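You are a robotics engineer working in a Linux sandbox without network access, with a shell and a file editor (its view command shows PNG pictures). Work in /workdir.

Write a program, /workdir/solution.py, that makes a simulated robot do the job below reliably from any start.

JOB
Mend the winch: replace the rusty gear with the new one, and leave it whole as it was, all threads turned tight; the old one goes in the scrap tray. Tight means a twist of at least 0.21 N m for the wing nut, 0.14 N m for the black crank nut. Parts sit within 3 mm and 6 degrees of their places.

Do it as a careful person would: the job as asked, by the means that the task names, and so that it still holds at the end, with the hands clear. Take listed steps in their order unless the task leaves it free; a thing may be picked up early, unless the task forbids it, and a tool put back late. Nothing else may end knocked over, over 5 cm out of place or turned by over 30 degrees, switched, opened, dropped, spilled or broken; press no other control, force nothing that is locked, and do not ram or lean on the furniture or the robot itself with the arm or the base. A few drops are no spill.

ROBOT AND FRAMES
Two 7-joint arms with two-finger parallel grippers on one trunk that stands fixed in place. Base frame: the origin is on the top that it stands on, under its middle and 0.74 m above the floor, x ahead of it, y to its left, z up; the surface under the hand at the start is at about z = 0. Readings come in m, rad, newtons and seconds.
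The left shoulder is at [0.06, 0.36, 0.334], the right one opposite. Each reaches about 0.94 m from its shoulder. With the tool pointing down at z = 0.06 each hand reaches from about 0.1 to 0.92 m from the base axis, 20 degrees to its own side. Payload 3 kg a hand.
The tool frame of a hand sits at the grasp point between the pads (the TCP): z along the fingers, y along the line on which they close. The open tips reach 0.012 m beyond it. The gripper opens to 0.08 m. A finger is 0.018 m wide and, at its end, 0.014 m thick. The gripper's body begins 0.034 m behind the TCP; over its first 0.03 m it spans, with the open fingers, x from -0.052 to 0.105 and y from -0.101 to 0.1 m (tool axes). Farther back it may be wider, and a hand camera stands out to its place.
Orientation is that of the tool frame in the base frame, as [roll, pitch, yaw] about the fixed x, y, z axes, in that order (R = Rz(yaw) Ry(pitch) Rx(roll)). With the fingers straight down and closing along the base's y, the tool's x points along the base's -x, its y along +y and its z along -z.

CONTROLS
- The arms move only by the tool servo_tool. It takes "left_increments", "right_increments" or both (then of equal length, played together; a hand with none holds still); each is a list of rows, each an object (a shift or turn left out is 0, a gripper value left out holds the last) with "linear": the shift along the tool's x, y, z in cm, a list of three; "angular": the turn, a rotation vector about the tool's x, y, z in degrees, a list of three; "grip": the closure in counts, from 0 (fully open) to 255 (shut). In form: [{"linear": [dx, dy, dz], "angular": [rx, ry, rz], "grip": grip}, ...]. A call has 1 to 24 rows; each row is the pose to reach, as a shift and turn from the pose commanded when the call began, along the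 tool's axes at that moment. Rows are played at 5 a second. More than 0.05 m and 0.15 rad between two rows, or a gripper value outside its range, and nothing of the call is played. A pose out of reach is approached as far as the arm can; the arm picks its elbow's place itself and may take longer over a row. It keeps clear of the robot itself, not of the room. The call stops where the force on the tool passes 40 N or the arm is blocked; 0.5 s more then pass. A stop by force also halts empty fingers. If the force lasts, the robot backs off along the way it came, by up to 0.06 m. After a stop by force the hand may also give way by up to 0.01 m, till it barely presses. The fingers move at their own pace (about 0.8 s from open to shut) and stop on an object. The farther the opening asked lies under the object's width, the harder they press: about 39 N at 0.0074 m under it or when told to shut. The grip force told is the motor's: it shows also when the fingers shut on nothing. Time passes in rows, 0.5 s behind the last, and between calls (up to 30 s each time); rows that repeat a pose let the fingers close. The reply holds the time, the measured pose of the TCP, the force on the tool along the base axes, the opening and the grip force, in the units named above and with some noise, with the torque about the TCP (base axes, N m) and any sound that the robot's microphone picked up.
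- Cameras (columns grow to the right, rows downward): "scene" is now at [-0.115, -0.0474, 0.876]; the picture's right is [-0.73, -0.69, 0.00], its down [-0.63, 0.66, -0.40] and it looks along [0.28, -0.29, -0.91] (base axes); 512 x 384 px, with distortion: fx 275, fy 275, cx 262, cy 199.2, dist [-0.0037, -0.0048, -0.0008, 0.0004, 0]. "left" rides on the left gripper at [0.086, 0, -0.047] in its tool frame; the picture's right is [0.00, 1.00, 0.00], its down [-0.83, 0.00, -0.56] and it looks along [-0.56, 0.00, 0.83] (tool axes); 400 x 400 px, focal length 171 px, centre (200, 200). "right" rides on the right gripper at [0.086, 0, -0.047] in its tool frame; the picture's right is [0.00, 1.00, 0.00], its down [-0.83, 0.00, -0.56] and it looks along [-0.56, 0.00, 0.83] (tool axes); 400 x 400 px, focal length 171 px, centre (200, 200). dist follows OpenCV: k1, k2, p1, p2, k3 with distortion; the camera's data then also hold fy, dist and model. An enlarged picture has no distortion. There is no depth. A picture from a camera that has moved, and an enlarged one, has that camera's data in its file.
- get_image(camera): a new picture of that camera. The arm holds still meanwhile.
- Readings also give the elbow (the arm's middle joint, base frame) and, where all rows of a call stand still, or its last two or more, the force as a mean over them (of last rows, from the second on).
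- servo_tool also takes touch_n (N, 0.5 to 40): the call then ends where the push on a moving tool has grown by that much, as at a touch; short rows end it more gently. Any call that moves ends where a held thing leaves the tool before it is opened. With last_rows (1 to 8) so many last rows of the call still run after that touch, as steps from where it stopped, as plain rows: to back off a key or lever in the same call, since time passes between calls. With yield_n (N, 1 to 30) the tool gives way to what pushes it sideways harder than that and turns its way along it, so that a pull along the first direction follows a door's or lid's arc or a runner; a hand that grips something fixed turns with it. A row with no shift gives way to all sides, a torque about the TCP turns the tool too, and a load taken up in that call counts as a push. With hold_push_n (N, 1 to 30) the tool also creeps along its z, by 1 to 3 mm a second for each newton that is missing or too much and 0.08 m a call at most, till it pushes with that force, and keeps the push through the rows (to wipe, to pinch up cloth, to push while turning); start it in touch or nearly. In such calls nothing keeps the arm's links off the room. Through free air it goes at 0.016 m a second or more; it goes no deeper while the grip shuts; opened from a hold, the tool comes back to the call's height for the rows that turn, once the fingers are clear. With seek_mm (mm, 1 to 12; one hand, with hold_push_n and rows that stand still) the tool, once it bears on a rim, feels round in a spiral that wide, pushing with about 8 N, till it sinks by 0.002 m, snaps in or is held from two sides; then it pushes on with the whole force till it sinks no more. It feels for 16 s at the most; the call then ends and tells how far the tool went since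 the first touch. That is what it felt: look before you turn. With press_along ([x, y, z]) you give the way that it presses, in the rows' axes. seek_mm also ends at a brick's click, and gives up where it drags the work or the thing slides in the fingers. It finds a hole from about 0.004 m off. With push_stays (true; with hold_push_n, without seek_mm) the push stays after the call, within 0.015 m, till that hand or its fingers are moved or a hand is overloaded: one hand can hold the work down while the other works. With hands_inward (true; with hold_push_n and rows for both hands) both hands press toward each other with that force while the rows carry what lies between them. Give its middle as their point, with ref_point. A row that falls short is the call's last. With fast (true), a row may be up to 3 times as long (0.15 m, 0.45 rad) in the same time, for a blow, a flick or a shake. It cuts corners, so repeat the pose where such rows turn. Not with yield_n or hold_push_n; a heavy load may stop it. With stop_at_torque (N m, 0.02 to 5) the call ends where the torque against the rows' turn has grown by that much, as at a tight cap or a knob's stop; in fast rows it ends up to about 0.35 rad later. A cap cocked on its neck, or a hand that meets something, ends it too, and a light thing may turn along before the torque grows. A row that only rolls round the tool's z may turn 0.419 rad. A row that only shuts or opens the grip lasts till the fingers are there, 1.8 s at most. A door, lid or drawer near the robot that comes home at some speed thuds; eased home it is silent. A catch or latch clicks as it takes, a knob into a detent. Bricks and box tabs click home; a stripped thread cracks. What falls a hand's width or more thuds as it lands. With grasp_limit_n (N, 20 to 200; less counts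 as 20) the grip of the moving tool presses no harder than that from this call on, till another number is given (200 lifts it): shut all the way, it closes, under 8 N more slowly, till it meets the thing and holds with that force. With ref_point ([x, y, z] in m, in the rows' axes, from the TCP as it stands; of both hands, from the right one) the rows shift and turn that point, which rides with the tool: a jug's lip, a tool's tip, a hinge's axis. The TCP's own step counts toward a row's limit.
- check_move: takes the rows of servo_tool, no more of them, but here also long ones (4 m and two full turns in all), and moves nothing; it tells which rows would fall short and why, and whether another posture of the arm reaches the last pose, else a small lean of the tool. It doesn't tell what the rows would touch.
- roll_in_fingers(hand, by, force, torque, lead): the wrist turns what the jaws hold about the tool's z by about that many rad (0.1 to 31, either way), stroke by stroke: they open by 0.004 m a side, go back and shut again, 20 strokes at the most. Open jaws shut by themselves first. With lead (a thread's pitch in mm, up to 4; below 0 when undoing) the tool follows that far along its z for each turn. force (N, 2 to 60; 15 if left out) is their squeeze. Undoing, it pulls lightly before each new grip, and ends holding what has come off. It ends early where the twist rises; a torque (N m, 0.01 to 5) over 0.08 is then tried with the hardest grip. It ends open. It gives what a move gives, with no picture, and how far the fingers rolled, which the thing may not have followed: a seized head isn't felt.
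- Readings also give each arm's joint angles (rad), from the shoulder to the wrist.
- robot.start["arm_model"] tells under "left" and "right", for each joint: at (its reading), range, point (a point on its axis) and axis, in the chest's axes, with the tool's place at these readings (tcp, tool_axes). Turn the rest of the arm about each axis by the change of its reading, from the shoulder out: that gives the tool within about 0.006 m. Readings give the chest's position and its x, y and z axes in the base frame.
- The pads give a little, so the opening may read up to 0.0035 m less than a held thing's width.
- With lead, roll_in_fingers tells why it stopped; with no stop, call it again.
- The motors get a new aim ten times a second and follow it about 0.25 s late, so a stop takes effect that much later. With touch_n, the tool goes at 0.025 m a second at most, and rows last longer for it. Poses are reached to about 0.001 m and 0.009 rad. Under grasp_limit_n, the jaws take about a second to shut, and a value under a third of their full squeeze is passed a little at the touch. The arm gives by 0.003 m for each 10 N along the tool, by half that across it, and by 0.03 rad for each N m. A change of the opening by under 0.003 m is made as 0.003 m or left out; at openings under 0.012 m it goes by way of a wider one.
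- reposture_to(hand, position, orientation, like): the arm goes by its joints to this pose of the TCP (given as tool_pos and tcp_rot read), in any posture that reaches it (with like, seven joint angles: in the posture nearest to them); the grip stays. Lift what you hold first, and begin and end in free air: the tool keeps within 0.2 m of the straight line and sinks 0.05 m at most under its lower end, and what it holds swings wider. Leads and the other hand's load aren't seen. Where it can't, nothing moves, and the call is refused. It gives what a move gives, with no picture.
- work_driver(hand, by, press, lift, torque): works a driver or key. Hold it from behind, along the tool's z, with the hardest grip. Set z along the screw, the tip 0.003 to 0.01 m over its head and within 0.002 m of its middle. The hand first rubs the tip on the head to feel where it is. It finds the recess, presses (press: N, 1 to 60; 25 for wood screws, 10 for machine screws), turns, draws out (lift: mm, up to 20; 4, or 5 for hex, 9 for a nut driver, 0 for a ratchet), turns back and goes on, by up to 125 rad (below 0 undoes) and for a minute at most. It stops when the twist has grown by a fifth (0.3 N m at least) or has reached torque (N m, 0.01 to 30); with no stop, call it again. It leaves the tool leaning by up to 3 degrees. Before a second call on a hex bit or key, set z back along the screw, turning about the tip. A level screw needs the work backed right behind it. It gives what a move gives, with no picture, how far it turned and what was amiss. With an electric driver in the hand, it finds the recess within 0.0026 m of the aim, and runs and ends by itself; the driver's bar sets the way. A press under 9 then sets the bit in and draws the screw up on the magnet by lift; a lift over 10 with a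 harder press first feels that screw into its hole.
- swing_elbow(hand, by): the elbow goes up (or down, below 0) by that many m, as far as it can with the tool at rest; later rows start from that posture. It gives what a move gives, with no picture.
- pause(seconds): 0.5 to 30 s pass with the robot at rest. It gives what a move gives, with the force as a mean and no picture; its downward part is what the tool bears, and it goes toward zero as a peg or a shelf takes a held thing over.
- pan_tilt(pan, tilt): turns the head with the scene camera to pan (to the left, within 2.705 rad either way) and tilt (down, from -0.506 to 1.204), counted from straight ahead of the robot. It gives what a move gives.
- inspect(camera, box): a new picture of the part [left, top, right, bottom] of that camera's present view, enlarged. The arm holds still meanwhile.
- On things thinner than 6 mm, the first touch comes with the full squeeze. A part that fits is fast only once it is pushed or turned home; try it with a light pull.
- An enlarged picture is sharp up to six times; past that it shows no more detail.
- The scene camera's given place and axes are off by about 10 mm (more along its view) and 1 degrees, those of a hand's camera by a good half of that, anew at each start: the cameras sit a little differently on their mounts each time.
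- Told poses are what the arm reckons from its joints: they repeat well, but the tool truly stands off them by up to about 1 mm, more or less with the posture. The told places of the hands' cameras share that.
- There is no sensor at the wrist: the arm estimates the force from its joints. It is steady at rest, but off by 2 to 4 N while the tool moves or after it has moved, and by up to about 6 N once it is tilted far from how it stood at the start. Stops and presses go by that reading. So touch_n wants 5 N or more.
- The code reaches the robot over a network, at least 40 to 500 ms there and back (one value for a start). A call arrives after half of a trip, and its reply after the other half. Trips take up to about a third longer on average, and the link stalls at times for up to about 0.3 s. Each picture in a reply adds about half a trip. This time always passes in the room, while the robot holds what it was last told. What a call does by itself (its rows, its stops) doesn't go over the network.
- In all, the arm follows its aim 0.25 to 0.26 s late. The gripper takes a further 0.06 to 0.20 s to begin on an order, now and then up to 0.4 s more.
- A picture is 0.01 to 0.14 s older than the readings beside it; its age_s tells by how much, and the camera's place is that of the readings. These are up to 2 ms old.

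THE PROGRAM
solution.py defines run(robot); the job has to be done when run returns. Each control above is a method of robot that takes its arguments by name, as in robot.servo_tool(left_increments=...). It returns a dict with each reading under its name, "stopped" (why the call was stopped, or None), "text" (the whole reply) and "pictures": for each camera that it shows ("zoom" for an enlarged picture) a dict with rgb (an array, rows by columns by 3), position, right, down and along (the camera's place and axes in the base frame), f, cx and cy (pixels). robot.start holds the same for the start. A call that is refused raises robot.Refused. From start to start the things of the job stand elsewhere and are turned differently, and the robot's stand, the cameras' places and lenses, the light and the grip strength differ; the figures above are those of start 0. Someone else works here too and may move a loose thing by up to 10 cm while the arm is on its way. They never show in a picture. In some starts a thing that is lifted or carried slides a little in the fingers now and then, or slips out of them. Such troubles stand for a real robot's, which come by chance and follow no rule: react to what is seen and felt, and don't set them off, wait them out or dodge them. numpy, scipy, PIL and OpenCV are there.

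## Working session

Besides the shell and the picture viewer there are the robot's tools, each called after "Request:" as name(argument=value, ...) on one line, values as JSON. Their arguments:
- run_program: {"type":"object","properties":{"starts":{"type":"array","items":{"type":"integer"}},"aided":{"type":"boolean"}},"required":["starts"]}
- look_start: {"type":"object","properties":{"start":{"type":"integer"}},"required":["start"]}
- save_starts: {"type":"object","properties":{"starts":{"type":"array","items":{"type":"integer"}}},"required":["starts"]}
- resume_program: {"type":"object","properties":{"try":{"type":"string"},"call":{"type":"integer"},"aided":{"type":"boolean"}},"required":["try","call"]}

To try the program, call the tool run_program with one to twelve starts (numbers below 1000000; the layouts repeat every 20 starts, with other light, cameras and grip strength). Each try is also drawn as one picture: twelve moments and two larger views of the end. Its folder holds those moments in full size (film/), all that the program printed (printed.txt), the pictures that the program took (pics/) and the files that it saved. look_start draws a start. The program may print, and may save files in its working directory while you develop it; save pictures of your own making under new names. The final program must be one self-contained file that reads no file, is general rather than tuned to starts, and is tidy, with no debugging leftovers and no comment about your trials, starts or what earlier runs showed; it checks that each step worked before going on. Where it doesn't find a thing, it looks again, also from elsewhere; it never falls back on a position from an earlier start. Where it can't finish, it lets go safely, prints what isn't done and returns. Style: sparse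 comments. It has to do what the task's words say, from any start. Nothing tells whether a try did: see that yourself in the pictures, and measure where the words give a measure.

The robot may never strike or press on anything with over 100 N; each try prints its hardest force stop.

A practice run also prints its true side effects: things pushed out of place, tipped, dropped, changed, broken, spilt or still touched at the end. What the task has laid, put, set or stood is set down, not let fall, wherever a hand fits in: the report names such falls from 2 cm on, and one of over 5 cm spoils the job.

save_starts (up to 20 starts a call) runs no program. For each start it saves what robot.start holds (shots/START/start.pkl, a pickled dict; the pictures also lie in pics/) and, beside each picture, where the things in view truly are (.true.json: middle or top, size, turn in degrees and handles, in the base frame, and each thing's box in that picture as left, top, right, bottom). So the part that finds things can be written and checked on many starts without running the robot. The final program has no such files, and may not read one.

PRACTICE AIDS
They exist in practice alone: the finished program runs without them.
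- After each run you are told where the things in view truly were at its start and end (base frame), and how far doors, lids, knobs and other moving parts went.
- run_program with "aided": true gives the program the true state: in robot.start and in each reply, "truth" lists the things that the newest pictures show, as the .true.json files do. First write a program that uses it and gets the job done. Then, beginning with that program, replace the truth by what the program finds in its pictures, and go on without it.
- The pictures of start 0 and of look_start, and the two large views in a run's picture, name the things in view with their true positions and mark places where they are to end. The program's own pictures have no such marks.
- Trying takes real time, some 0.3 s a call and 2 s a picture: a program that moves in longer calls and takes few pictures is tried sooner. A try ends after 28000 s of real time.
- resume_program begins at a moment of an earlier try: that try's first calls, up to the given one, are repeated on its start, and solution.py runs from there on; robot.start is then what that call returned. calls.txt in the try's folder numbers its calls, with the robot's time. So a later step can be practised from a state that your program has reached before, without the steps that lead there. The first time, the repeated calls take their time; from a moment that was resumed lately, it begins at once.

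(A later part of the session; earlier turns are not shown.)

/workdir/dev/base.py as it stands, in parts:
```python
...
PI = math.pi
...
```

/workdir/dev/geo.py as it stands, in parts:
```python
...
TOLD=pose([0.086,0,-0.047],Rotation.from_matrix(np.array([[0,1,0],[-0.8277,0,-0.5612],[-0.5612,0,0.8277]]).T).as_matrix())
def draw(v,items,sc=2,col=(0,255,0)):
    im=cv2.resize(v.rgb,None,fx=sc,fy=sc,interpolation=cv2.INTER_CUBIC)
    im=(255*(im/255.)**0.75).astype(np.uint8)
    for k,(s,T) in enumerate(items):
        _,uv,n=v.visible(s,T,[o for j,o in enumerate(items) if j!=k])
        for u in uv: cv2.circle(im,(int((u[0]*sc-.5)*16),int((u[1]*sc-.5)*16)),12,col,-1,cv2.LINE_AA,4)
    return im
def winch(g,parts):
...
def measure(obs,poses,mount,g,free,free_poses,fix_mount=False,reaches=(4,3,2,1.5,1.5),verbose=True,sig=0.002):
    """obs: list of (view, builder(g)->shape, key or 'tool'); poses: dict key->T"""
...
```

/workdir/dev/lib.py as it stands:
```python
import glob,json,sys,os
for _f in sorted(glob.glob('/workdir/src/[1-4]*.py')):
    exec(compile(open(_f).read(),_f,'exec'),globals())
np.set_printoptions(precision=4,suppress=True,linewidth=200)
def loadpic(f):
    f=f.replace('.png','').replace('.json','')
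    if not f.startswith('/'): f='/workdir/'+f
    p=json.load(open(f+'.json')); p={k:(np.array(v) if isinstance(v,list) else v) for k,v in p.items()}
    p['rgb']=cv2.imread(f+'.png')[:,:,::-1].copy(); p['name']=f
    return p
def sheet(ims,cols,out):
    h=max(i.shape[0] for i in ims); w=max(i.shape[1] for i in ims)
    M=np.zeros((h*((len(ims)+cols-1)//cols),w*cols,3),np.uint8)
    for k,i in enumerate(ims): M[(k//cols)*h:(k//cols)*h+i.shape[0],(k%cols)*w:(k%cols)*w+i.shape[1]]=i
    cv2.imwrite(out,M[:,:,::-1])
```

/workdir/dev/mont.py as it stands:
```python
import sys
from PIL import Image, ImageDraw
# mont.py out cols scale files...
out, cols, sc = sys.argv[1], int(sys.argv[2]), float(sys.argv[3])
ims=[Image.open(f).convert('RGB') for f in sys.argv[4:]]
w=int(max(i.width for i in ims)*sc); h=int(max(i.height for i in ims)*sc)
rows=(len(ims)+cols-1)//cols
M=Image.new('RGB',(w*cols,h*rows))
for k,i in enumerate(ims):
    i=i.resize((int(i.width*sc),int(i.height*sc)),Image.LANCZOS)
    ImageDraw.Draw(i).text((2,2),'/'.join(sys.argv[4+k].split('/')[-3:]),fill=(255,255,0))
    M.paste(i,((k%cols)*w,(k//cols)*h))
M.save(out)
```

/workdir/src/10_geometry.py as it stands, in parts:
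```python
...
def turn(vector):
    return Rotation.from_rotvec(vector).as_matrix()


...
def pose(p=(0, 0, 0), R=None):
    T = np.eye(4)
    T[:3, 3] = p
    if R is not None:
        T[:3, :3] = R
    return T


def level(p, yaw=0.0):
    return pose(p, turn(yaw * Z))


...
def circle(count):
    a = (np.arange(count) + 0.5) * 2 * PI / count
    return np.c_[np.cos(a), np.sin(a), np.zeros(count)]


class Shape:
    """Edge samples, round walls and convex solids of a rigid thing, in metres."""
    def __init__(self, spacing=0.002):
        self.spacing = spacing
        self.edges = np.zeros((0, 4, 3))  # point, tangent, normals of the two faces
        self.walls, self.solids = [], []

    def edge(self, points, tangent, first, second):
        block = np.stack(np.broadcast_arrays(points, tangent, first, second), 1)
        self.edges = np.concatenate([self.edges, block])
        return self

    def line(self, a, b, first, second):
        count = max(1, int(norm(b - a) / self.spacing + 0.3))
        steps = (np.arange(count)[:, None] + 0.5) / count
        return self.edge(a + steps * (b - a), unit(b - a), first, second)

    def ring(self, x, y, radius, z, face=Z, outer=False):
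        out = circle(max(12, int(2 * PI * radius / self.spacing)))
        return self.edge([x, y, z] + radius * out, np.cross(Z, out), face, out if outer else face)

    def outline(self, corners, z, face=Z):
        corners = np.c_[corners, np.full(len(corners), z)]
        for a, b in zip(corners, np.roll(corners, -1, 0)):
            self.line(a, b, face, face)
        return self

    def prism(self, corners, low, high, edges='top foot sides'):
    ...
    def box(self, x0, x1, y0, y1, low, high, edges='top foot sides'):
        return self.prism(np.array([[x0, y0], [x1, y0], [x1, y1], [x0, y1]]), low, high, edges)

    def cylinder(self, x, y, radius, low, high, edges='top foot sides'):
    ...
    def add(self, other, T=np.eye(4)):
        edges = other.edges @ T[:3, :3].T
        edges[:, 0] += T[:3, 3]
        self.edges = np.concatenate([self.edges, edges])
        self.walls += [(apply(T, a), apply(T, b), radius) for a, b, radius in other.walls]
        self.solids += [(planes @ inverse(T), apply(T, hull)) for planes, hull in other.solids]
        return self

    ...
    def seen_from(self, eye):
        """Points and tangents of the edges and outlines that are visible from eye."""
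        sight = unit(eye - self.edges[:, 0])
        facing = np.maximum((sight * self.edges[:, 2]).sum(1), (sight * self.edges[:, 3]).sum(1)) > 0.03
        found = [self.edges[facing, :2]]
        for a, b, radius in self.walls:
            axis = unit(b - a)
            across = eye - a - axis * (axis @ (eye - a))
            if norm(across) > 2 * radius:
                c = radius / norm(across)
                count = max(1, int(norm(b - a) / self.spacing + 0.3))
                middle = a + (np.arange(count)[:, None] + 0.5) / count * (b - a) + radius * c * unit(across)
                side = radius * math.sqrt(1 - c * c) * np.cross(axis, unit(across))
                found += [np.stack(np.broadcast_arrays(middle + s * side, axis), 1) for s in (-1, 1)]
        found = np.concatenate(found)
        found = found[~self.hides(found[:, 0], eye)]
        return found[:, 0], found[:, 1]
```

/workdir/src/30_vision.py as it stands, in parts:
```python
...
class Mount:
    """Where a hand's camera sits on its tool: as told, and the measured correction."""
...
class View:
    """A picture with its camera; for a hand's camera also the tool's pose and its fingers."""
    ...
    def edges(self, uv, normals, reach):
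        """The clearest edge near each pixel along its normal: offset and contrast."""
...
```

View /tmp/m1.png

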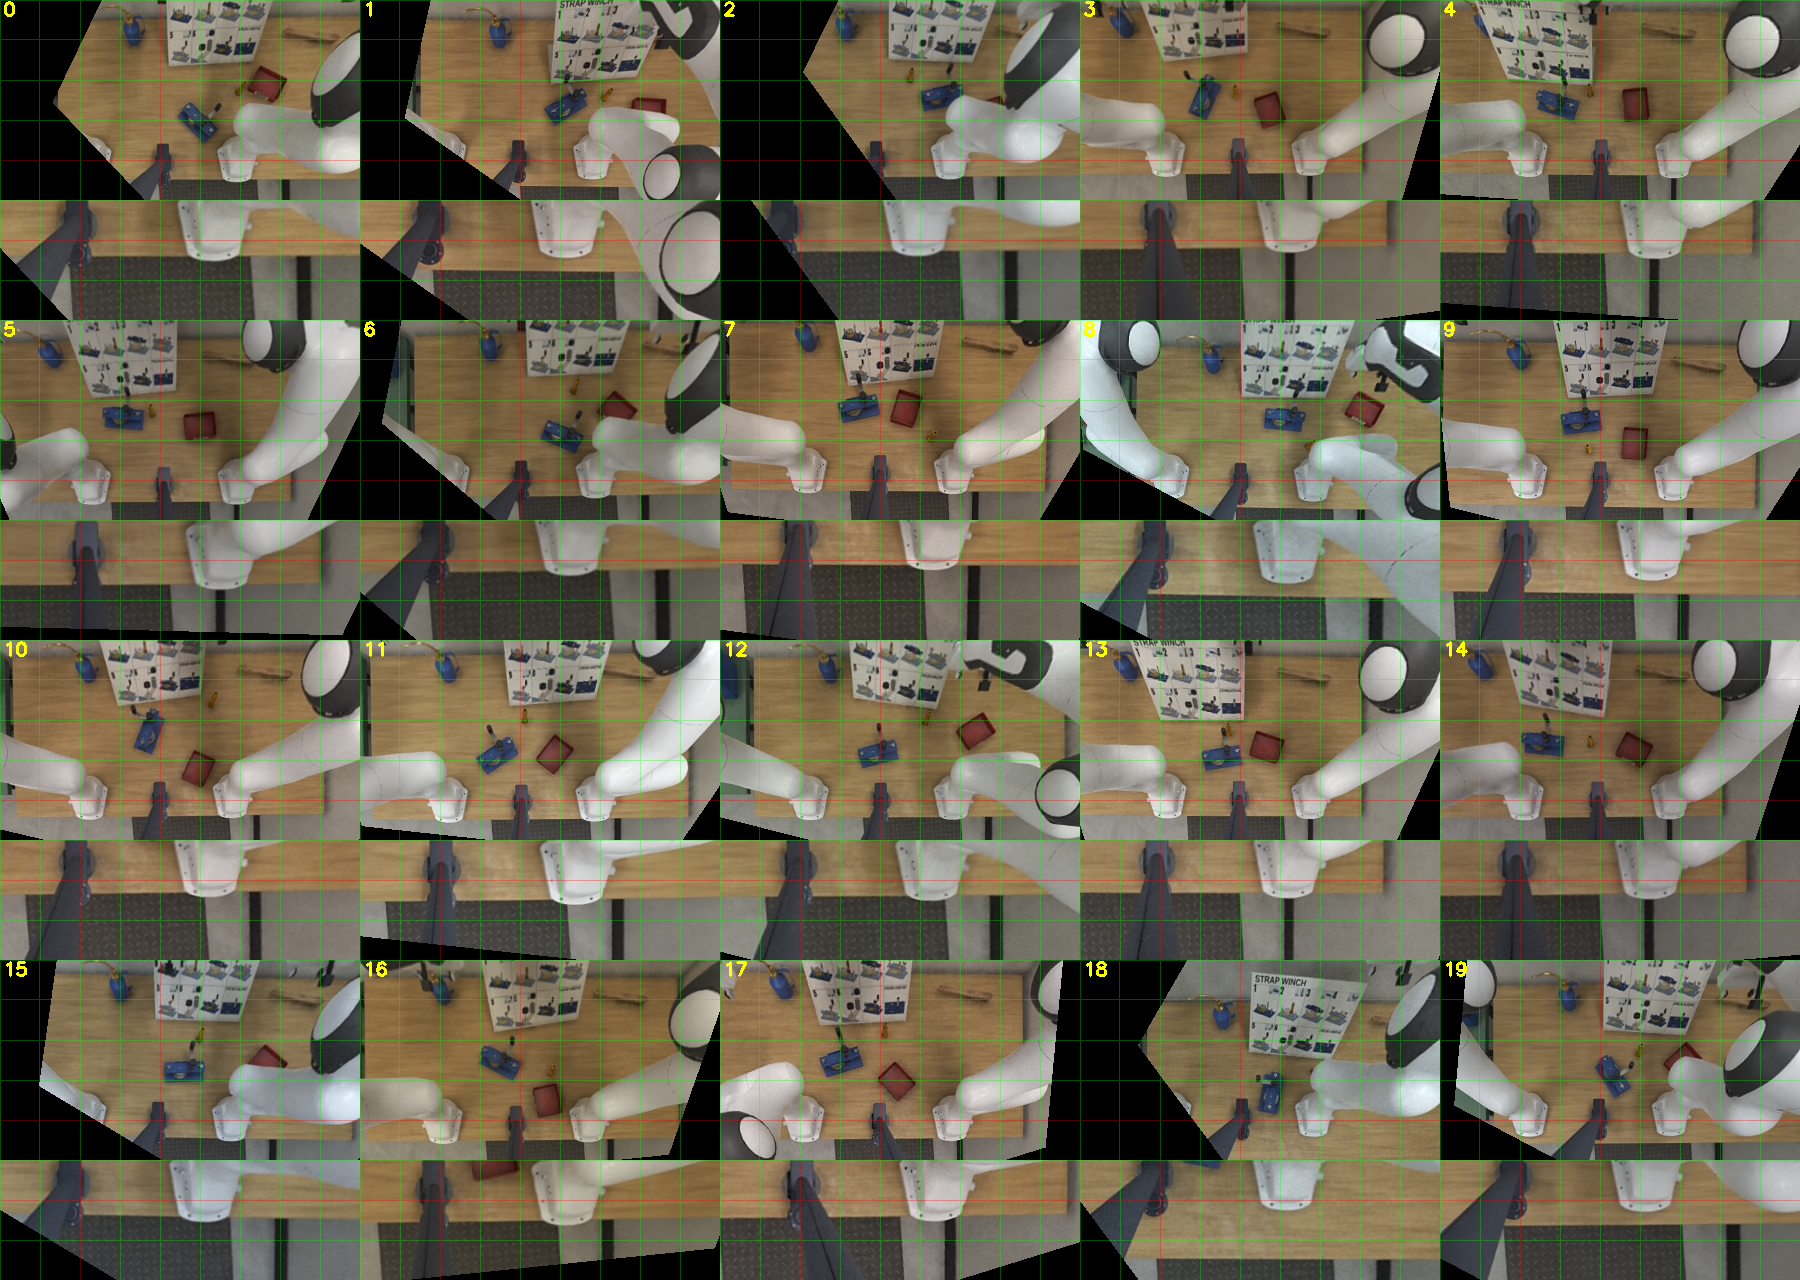

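```bash
cd /workdir; cat > src/20_shapes.py <<'EOF'


G = dict(base_l=0.095, base_w=0.05, base_h=0.009, base_0=0.001, stud=0.076, spindle=0.029, drum=-0.025, post_r=0.007, post_h=0.054,
         stud_r=0.003, stud_h=0.066, drum_r=0.034, drum_h=0.052, pin_r=0.004, pin_h=0.058, shaft_r=0.005, shaft_h=0.1,
         tip_r=0.004, tip_h=0.109, washer_r=0.009,
         plate_l=0.092, plate_w=0.023, plate_h=0.004, fl_l=0.05, fl_w=0.026, fl_i=0.023, fl_h=0.012, hole_s=0.0037, hole_p=0.0047, hole_g=0.0117,
         teeth_r=0.015, teeth_h=0.012, sleeve_r=0.011, sleeve_h=0.072, hex=0.0085, gear_h=0.087, bore=0.0053,
         knob_r=0.0147, knob_h=0.016, knob_r2=0.0137, knob_h2=0.0148,
         hub_r=0.0148, hub_h=0.016, hub_hex=0.0089, arm_w=0.008, arm_l=0.087, arm_h=0.005, arm_0=0.0, handle=0.075, handle_r=0.0095, handle_h=0.044, handle_0=0.008,
         wing_r=0.0075, wing_h=0.01, wing_hole=0.0033, wing_t=0.0015,
         w1x=0.0075, w1z=0.003, w2x=0.016, w2z=0.0095, w3x=0.0165, w3z=0.017, w4x=0.015, w4z=0.019, w5x=0.011, w5z=0.019, w6x=0.0055, w6z=0.01,
         pad_x=0.009, pad_x2=0.009, pad_tip=0.0098, pad_back=-0.0055, pad_back2=-0.0055, pad_t=0.009, fin_t=0.0138, pad_in=0.0, link_in=0.0078, link_out=0.015, link_s=0.63, link_x=0.009)
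UPRIGHT = pose(R=np.array([X, Z, -Y]).T)


def hexagon(flat):
    return circle(6)[:, :2] * flat / math.cos(PI / 6)


def frame_shape(g=G):
    s = Shape(0.003).box(-g['base_l'], g['base_l'], -g['base_w'], g['base_w'], g['base_0'], g['base_h'])
    s.spacing = 0.002
    for x in (-g['stud'], g['stud']):
        s.cylinder(x, 0, g['post_r'], g['base_h'], g['post_h'], 'top sides')
        s.cylinder(x, 0, g['stud_r'], g['post_h'], g['stud_h'], 'sides')
    s.cylinder(g['drum'], 0, 0.041, 0.012, 0.024, '')
    s.cylinder(g['drum'], 0, g['drum_r'], 0.024, g['drum_h'], 'top')
    s.cylinder(g['drum'], 0, g['pin_r'], g['drum_h'], g['pin_h'], '')
    s.cylinder(g['spindle'], 0, g['washer_r'], g['base_h'], 0.012, 'top')
    s.cylinder(g['spindle'], 0, g['shaft_r'], 0.012, g['shaft_h'], 'sides')
    return s.cylinder(g['spindle'], 0, g['tip_r'], g['shaft_h'], g['tip_h'], 'sides')


def plate_shape(g=G):
    s = Shape(0.002).box(-g['plate_l'], g['plate_l'], -g['plate_w'], g['plate_w'], 0, g['plate_h'])
    s.box(-g['fl_l'], g['fl_l'], g['fl_i'], g['fl_w'], 0, g['fl_h'])
    s.box(-g['fl_l'], g['fl_l'], -g['fl_w'], -g['fl_i'], 0, g['fl_h'])
    for x, radius in ((-g['stud'], g['hole_s']), (g['stud'], g['hole_s']), (g['drum'], g['hole_p']), (g['spindle'], g['hole_g'])):
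        s.ring(x, 0, radius, g['plate_h'])
    return s


def gear_shape(g=G):
    s = Shape(0.0015).cylinder(0, 0, g['teeth_r'], 0, g['teeth_h'], '')
    s.cylinder(0, 0, g['sleeve_r'], g['teeth_h'], g['sleeve_h'])
    return s.prism(hexagon(g['hex']), g['sleeve_h'], g['gear_h'], 'top sides').ring(0, 0, g['bore'], g['gear_h'])


def knob_shape(g=G):
    return Shape(0.0015).cylinder(0, 0, g['knob_r'], 0, g['knob_h2'], 'foot sides').ring(0, 0, g['knob_r2'], g['knob_h'])


def crank_shape(g=G):
    s = Shape(0.0015).cylinder(0, 0, g['hub_r'], 0, g['hub_h']).outline(hexagon(g['hub_hex']), g['hub_h'])
    s.box(-g['arm_w'], g['arm_w'], 0.011, g['arm_l'], g['arm_0'], g['arm_h'])
    return s.cylinder(0, g['handle'], g['handle_r'], g['handle_0'], g['handle_h'], 'sides')


def wing_shape(g=G):
    s = Shape(0.001).cylinder(0, 0, g['wing_r'], 0, g['wing_h']).ring(0, 0, g['wing_hole'], g['wing_h'])
    blade = Shape(0.001).prism(np.array([[g['w%dx' % k], g['w%dz' % k]] for k in range(1, 7)]), -g['wing_t'], g['wing_t'], 'top foot')
    return s.add(blade, UPRIGHT).add(blade, level(0 * Z, PI) @ UPRIGHT)


def finger_shape(width, g=G):
    s = Shape(0.001)
    x, x2, back, tip = g['pad_x'], -g['pad_x2'], g['pad_back'], g['pad_tip']
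    for side in (-1, 1):
        at = lambda x, d, z: np.array([x, side * (width / 2 + d), z])
        lx, ls = g['link_x'], g['link_s']
        for a, b in ((at(x, 0.001, tip), at(x, 0.013, tip)),
                     (at(x, g['pad_t'], -0.005), at(x, g['pad_t'], 0.009)),
                     (at(x, g['fin_t'], -0.005), at(x, g['fin_t'], 0.009)),
                     (at(x2, 0.001, g['pad_back2']), at(x2, 0.007, g['pad_back2'])),
                     (at(x2, g['pad_in'], -0.005), at(x2, g['pad_in'], 0.001)),
                     (at(-0.008, g['link_in'], back), at(0.008, g['link_in'], back)),
                     (at(lx, g['link_out'], back), at(lx, g['link_out'] + ls * 0.012, back - 0.012)),
                     (at(-lx, g['link_in'], back), at(-lx, g['link_in'] + ls * 0.012, back - 0.012))):
            s.line(a, b, X, X)
        for corners in ([[0, back], [0.014, back], [0.014, 0.010], [0, 0.010]], [[0.026, -0.034], [0.033, -0.034], [0.015, back], [0.008, back]]):
            c = np.array([[side * (width / 2 + d), z] for d, z in corners])[::side]
            s.add(Shape().prism(c, -0.009, 0.009, ''), pose(R=np.array([Y, Z, X]).T))
    return s
EOF
cat > /tmp/t1.py <<'EOF'
import sys; sys.path.insert(0,'/workdir/dev')
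from geo import *
import pickle
m=Mount(TOLD); m.error,P,_=pickle.load(open('/tmp/cal.pkl','rb'))
L=lambda r,n,w=None: View(loadpic(f'runs/{r}_start5/pics/{n}_zoom'),m,w)
V={n:L('004',n,0.08) for n in '011 012 013 016 017 018 020 021 022 025 026 027'.split()}
g=dict(G)
U={n:L('012',n,0.0697) for n in '158 159 161 162 164 165'.split()}
U2={n:L('013',n,0.017) for n in '180 181 196 199'.split()}
P['c']=P['a']@pose([0.029,0,0.084],turn([-0.04,0,0]))
obs=[(v,lambda g:winch(g,'gpwck'),'a') for v in V.values()]+[(v,lambda g:winch(g,'g'),'b') for v in U.values()]+[(v,lambda g:winch(g,''),'b') for v in U2.values()]
def wn(g):
    s=winch(g,'gpwk'); c=crank_shape(g); c.edges=c.edges[:0]; c.walls=[]
    return s.add(c,pose([0.029,0,0.084],turn([-0.04,0,0])))
obs=[(v,wn,k) if k=='a' else (v,b,k) for v,b,k in obs]
F=[(L('004',n),0.08) for n in ('002','011','016','020','025')]+[(L('012',n),0.0697) for n in ('158','161','164')]
obs+=[(v,lambda g,w=w:finger_shape(w,g),'tool') for v,w in F]
measure(obs,P,m,g,('base_h base_0 base_w base_l plate_w plate_h fl_l fl_w fl_i fl_h drum knob_r knob_r2 knob_h wing_r wing_h wing_hole wing_t hole_p hole_g drum_r drum_h post_r stud_r shaft_r tip_r sleeve_r sleeve_h teeth_h hex bore gear_h '
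 'w1x w1z w2x w2z w3x w3z w4x w4z w5x w5z w6x pad_tip pad_back2 pad_t fin_t pad_in link_in link_out').split(),{'a':'level','b':'level'},reaches=(3,2,1.5,1.5),sig=0.001)
pickle.dump((m.error,P,g),open('/tmp/cal2.pkl','wb'))
ims=[draw(V[n],[(wn(g),P['a']),(finger_shape(0.08,g),V[n].tool)]) for n in ('016','022','027')]
ims+=[draw(v,[(finger_shape(w,g),v.tool)]) for v,w in F[:1]]
sheet(ims,2,'/tmp/m1.png')
EOF
time python3 /tmp/t1.py
```

```text
reach 3 median 0.241 mount [  4.5054  -1.4017 -11.1349   7.5107   7.4855  -9.3332]
reach 2 median 0.235 mount [  4.5111  -1.3984 -11.1698   7.4787   7.4874  -9.3384]
reach 1.5 median 0.232 mount [  4.5092  -1.3759 -11.1906   7.5522   7.4993  -9.3402]
reach 1.5 median 0.232 mount [  4.5109  -1.3752 -11.1931   7.5541   7.4907  -9.3444]
{'base_h': 9.0, 'base_0': 7.28, 'base_w': 50.18, 'base_l': 95.21, 'plate_w': 22.99, 'plate_h': 3.97, 'fl_l': 49.78, 'fl_w': 25.84, 'fl_i': 23.45, 'fl_h': 11.55, 'drum': -25.11, 'knob_r': 14.85, 'knob_r2': 13.26, 'knob_h': 16.03, 'wing_r': 7.53, 'wing_h': 10.02, 'wing_hole': 3.31, 'wing_t': 1.62, 'hole_p': 4.93, 'hole_g': 11.76, 'drum_r': 34.02, 'drum_h': 52.12, 'post_r': 6.95, 'stud_r': 2.91, 'shaft_r': 4.36, 'tip_r': 4.07, 'sleeve_r': 10.97, 'sleeve_h': 71.21, 'teeth_h': 11.89, 'hex': 8.53, 'bore': 4.96, 'gear_h': 87.14, 'w1x': 8.04, 'w1z': 3.7, 'w2x': 15.96, 'w2z': 9.31, 'w3x': 16.47, 'w3z': 17.04, 'w4x': 14.78, 'w4z': 18.68, 'w5x': 10.24, 'w5z': 18.76, 'w6x': 6.24, 'pad_tip': 10.1, 'pad_back2': -5.5, 'pad_t': 9.48, 'fin_t': 14.34, 'pad_in': 0.27, 'link_in': 7.97, 'link_out': 15.94}
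a [337.3002 196.2855   0.0309] -94.75 tilt [ 0.0178 -0.0559]
b [336.3136 195.3835  -0.167 ] -95.39 tilt [ 0.0269 -0.0972]
real	0m32.091s
user	0m37.859s
sys	0m0.196s
```

View /tmp/m1.png

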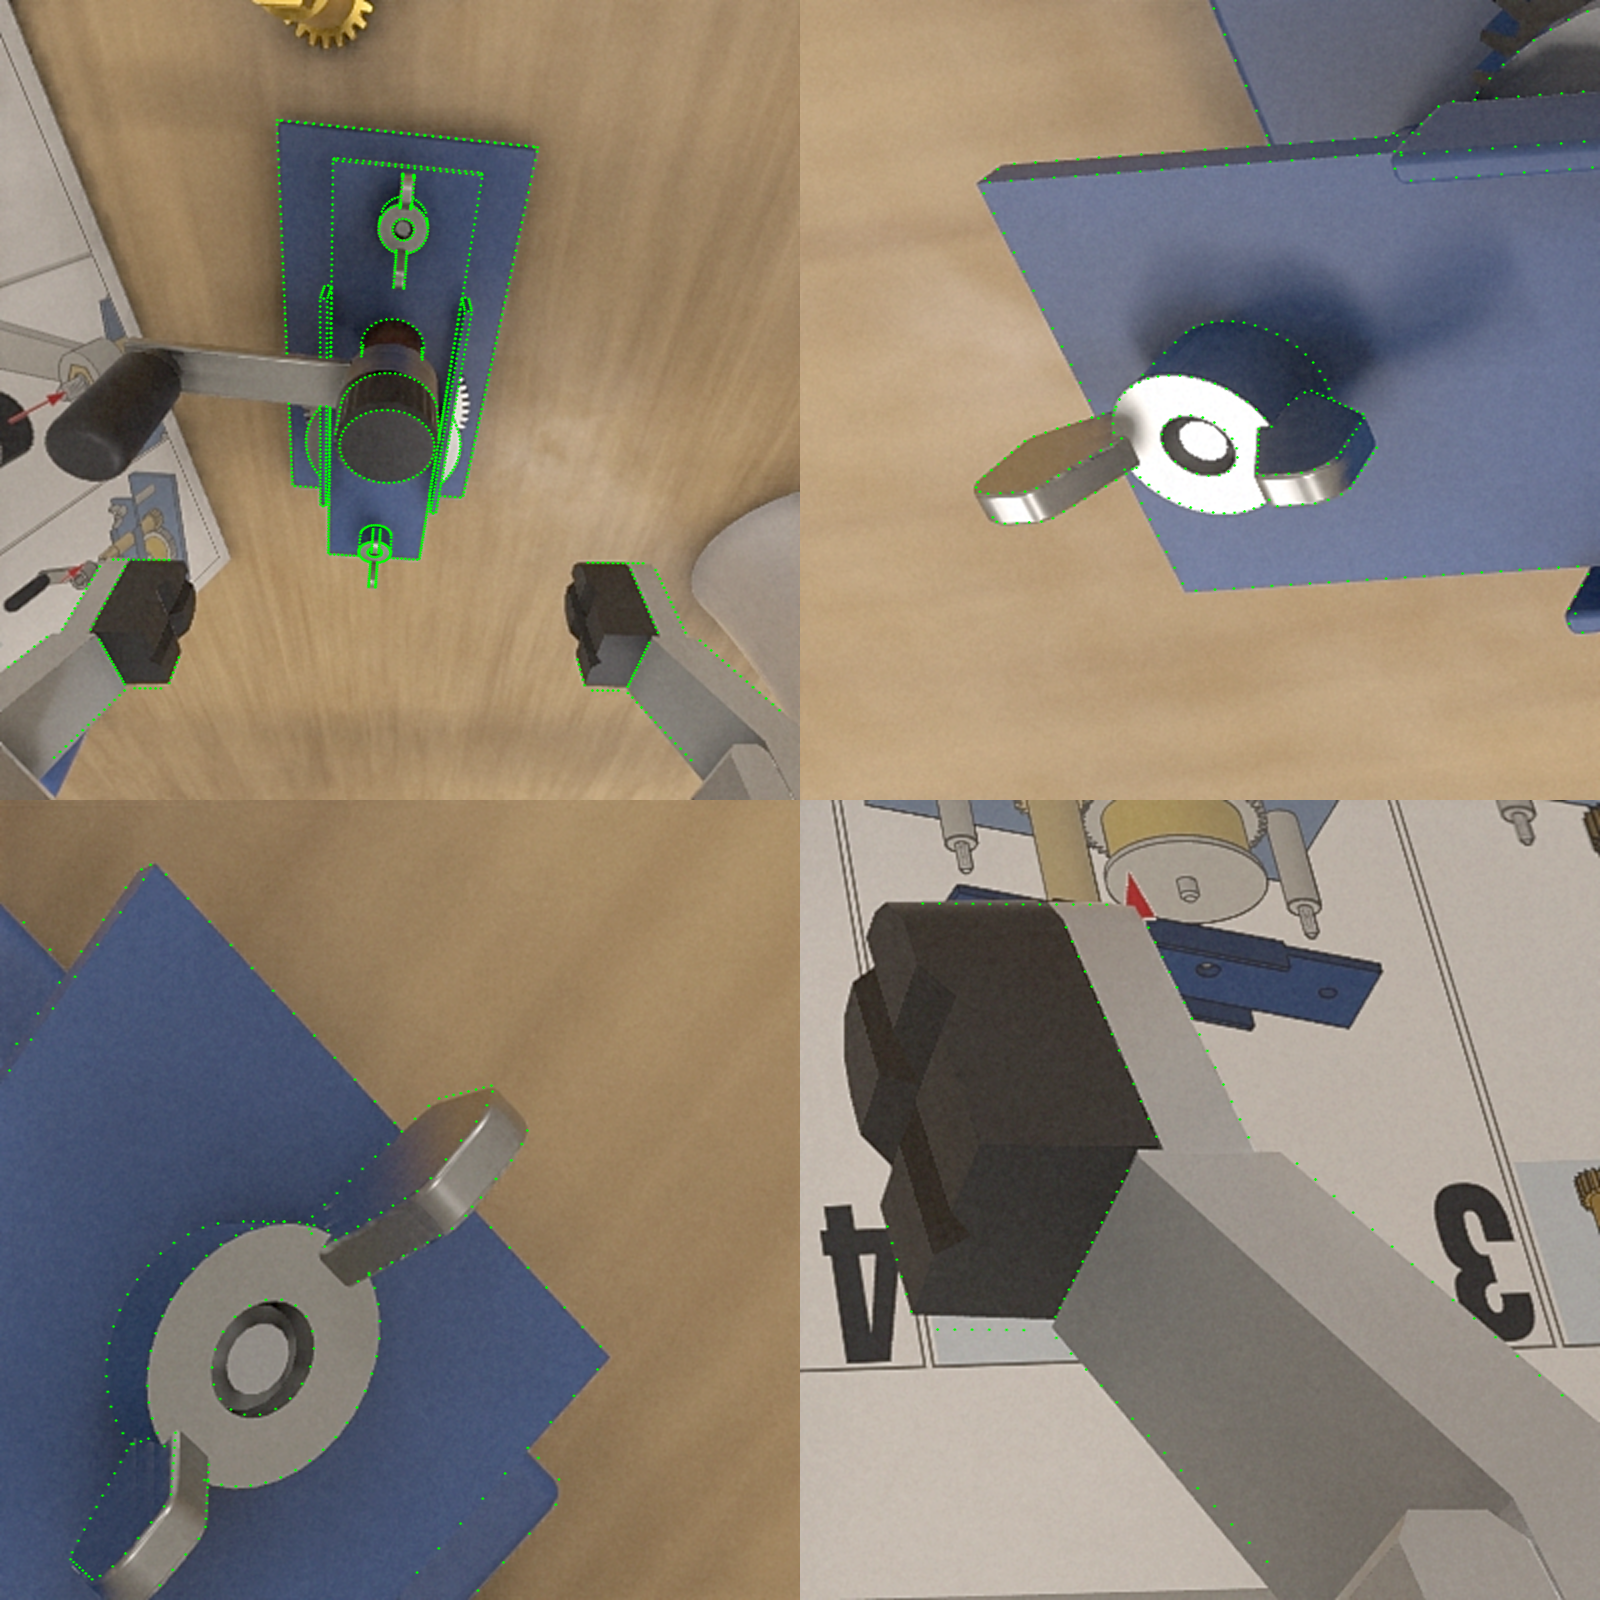

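```bash
cd /workdir; python3 - <<'EOF'
import re
p='src/10_geometry.py'; s=open(p).read()
s=s.replace("""        self.walls, self.solids = [], []

    def edge(self, points, tangent, first, second):
        block = np.stack(np.broadcast_arrays(points, tangent, first, second), 1)
        self.edges = np.concatenate([self.edges, block])
        return self
""","""        self.blunt = np.zeros(0, bool)  # such edges show only in the outline
        self.walls, self.solids = [], []

    def edge(self, points, tangent, first, second):
        block = np.stack(np.broadcast_arrays(points, tangent, first, second), 1)
        self.edges = np.concatenate([self.edges, block])
        self.blunt = np.r_[self.blunt, np.zeros(len(block), bool)]
        return self

    def rounded(self):
        self.blunt[:] = True
        return self
""")
s=s.replace("""        self.edges = np.concatenate([self.edges, edges])
""","""        self.edges, self.blunt = np.concatenate([self.edges, edges]), np.r_[self.blunt, other.blunt]
""")
s=s.replace("""        facing = np.maximum((sight * self.edges[:, 2]).sum(1), (sight * self.edges[:, 3]).sum(1)) > 0.03
        found = [self.edges[facing, :2]]
""","""        facing = np.einsum('ni,nki->nk', sight, self.edges[:, 2:]) > 0.03
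        found = [self.edges[facing.any(1) & ~(self.blunt & facing.all(1)), :2]]
""")
open(p,'w').write(s)
p='src/20_shapes.py'; s=open(p).read()
s=s.replace("g['base_0'], g['base_h'])\n","g['base_0'], g['base_h']).rounded()\n")
s=s.replace("""    s = Shape(0.0015).cylinder(0, 0, g['hub_r'], 0, g['hub_h']).outline(hexagon(g['hub_hex']), g['hub_h'])
    s.box(-g['arm_w'], g['arm_w'], 0.011, g['arm_l'], g['arm_0'], g['arm_h'])
""","""    s = Shape(0.0015).box(-g['arm_w'], g['arm_w'], 0.011, g['arm_l'], g['arm_0'], g['arm_h']).rounded()
    s.cylinder(0, 0, g['hub_r'], 0, g['hub_h']).outline(hexagon(g['hub_hex']), g['hub_h'])
""")
open(p,'w').write(s)
EOF
cat > /tmp/t1.py <<'EOF'
import sys; sys.path.insert(0,'/workdir/dev')
from geo import *
import pickle
m=Mount(TOLD); m.error,P,g=pickle.load(open('/tmp/cal2.pkl','rb'))
g.update(base_0=0.001,pad_back2=-0.0051,link_s=0.66,link_out=0.0155,shaft_r=0.0044,hub_r=0.0148)
L=lambda r,n,w=None: View(loadpic(f'runs/{r}_start5/pics/{n}_zoom'),m,w)
V={n:L('004',n,0.08) for n in '011 012 016 017 020 021 025 026'.split()}
U={n:L('012',n,0.0697) for n in '158 159 161 162 164 165'.split()}
F=[(L('004',n),0.08) for n in ('002','011','016','020','025')]+[(L('012',n),0.0697) for n in ('158','161','164')]
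obs=[(v,lambda g:winch(g,'gpwck'),'a') for v in V.values()]+[(v,lambda g:winch(g,'g'),'b') for v in U.values()]
obs+=[(v,lambda g,w=w:finger_shape(w,g),'tool') for v,w in F]
measure(obs,P,m,g,'base_h base_0 base_w pad_back2 link_s link_out link_in pad_tip'.split(),{},fix_mount=True,reaches=(2,1.5,1.5),sig=0.001)
P['c']=P['a']@pose([0.029,0,0.084],turn([-0.04,0,0]))
P['t']=level([0.1995,0.030,0],math.radians(-95))
P['p']=level([0.129,0.101,0],math.radians(-95))
def cr(g):
    k=knob_shape(g); k.edges=k.edges[:0]; k.walls=[]; k.blunt=k.blunt[:0]
    return crank_shape(g).add(k,pose([0,0,0.016]))
T={n:L('012',n,0.0697) for n in '153 164'.split()}
obs=[(v,cr,'c') for v in V.values()]+[(v,crank_shape,'t') for v in T.values()]+[(v,plate_shape,'p') for v in T.values()]
measure(obs,P,m,g,'hub_r hub_h hub_hex arm_w arm_l arm_h arm_0 handle handle_r hole_s'.split(),{'c':'','t':'','p':''},fix_mount=True,reaches=(5,3,2,1.5,1.5),sig=0.001)
pickle.dump((m.error,P,g),open('/tmp/cal3.pkl','wb'))
ims=[draw(V[n],[(cr(g),P['c'])]) for n in ('016','026')]
ims+=[draw(v,[(crank_shape(g),P['t']),(plate_shape(g),P['p'])]) for v in T.values()]
sheet(ims,2,'/tmp/m1.png')
EOF
time python3 /tmp/t1.py;  python3 dev/mont.py /tmp/m2.png 5 0.9 runs/010_start5/pics/*zoom.png runs/005_start5/pics/*zoom.png
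```

```text
reach 2 median 0.253 mount [  4.5109  -1.3752 -11.1931   7.5541   7.4907  -9.3444]
reach 1.5 median 0.254 mount [  4.5109  -1.3752 -11.1931   7.5541   7.4907  -9.3444]
reach 1.5 median 0.252 mount [  4.5109  -1.3752 -11.1931   7.5541   7.4907  -9.3444]
{'base_h': 9.28, 'base_0': 6.75, 'base_w': 50.07, 'pad_back2': -4.71, 'link_s': 641.25, 'link_out': 15.89, 'link_in': 7.97, 'pad_tip': 10.1}
reach 5 median 0.365 mount [  4.5109  -1.3752 -11.1931   7.5541   7.4907  -9.3444]
reach 3 median 0.269 mount [  4.5109  -1.3752 -11.1931   7.5541   7.4907  -9.3444]
reach 2 median 0.233 mount [  4.5109  -1.3752 -11.1931   7.5541   7.4907  -9.3444]
reach 1.5 median 0.23 mount [  4.5109  -1.3752 -11.1931   7.5541   7.4907  -9.3444]
reach 1.5 median 0.224 mount [  4.5109  -1.3752 -11.1931   7.5541   7.4907  -9.3444]
{'hub_r': 15.51, 'hub_h': 15.98, 'hub_hex': 8.69, 'arm_w': 8.86, 'arm_l': 84.88, 'arm_h': 3.86, 'arm_0': 4.05, 'handle': 74.96, 'handle_r': 10.21, 'hole_s': 3.28}
c [334.9396 167.3123  83.636 ] -94.81 tilt [ 2.2394 -0.3715]
t [201.551   29.6797  -0.2622] -94.94 tilt [-0.1344 -0.0831]
p [129.2723 101.6767  -0.1042] -95.35 tilt [0.0315 0.0009]
real	0m7.031s
user	0m9.706s
sys	0m0.100s
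```

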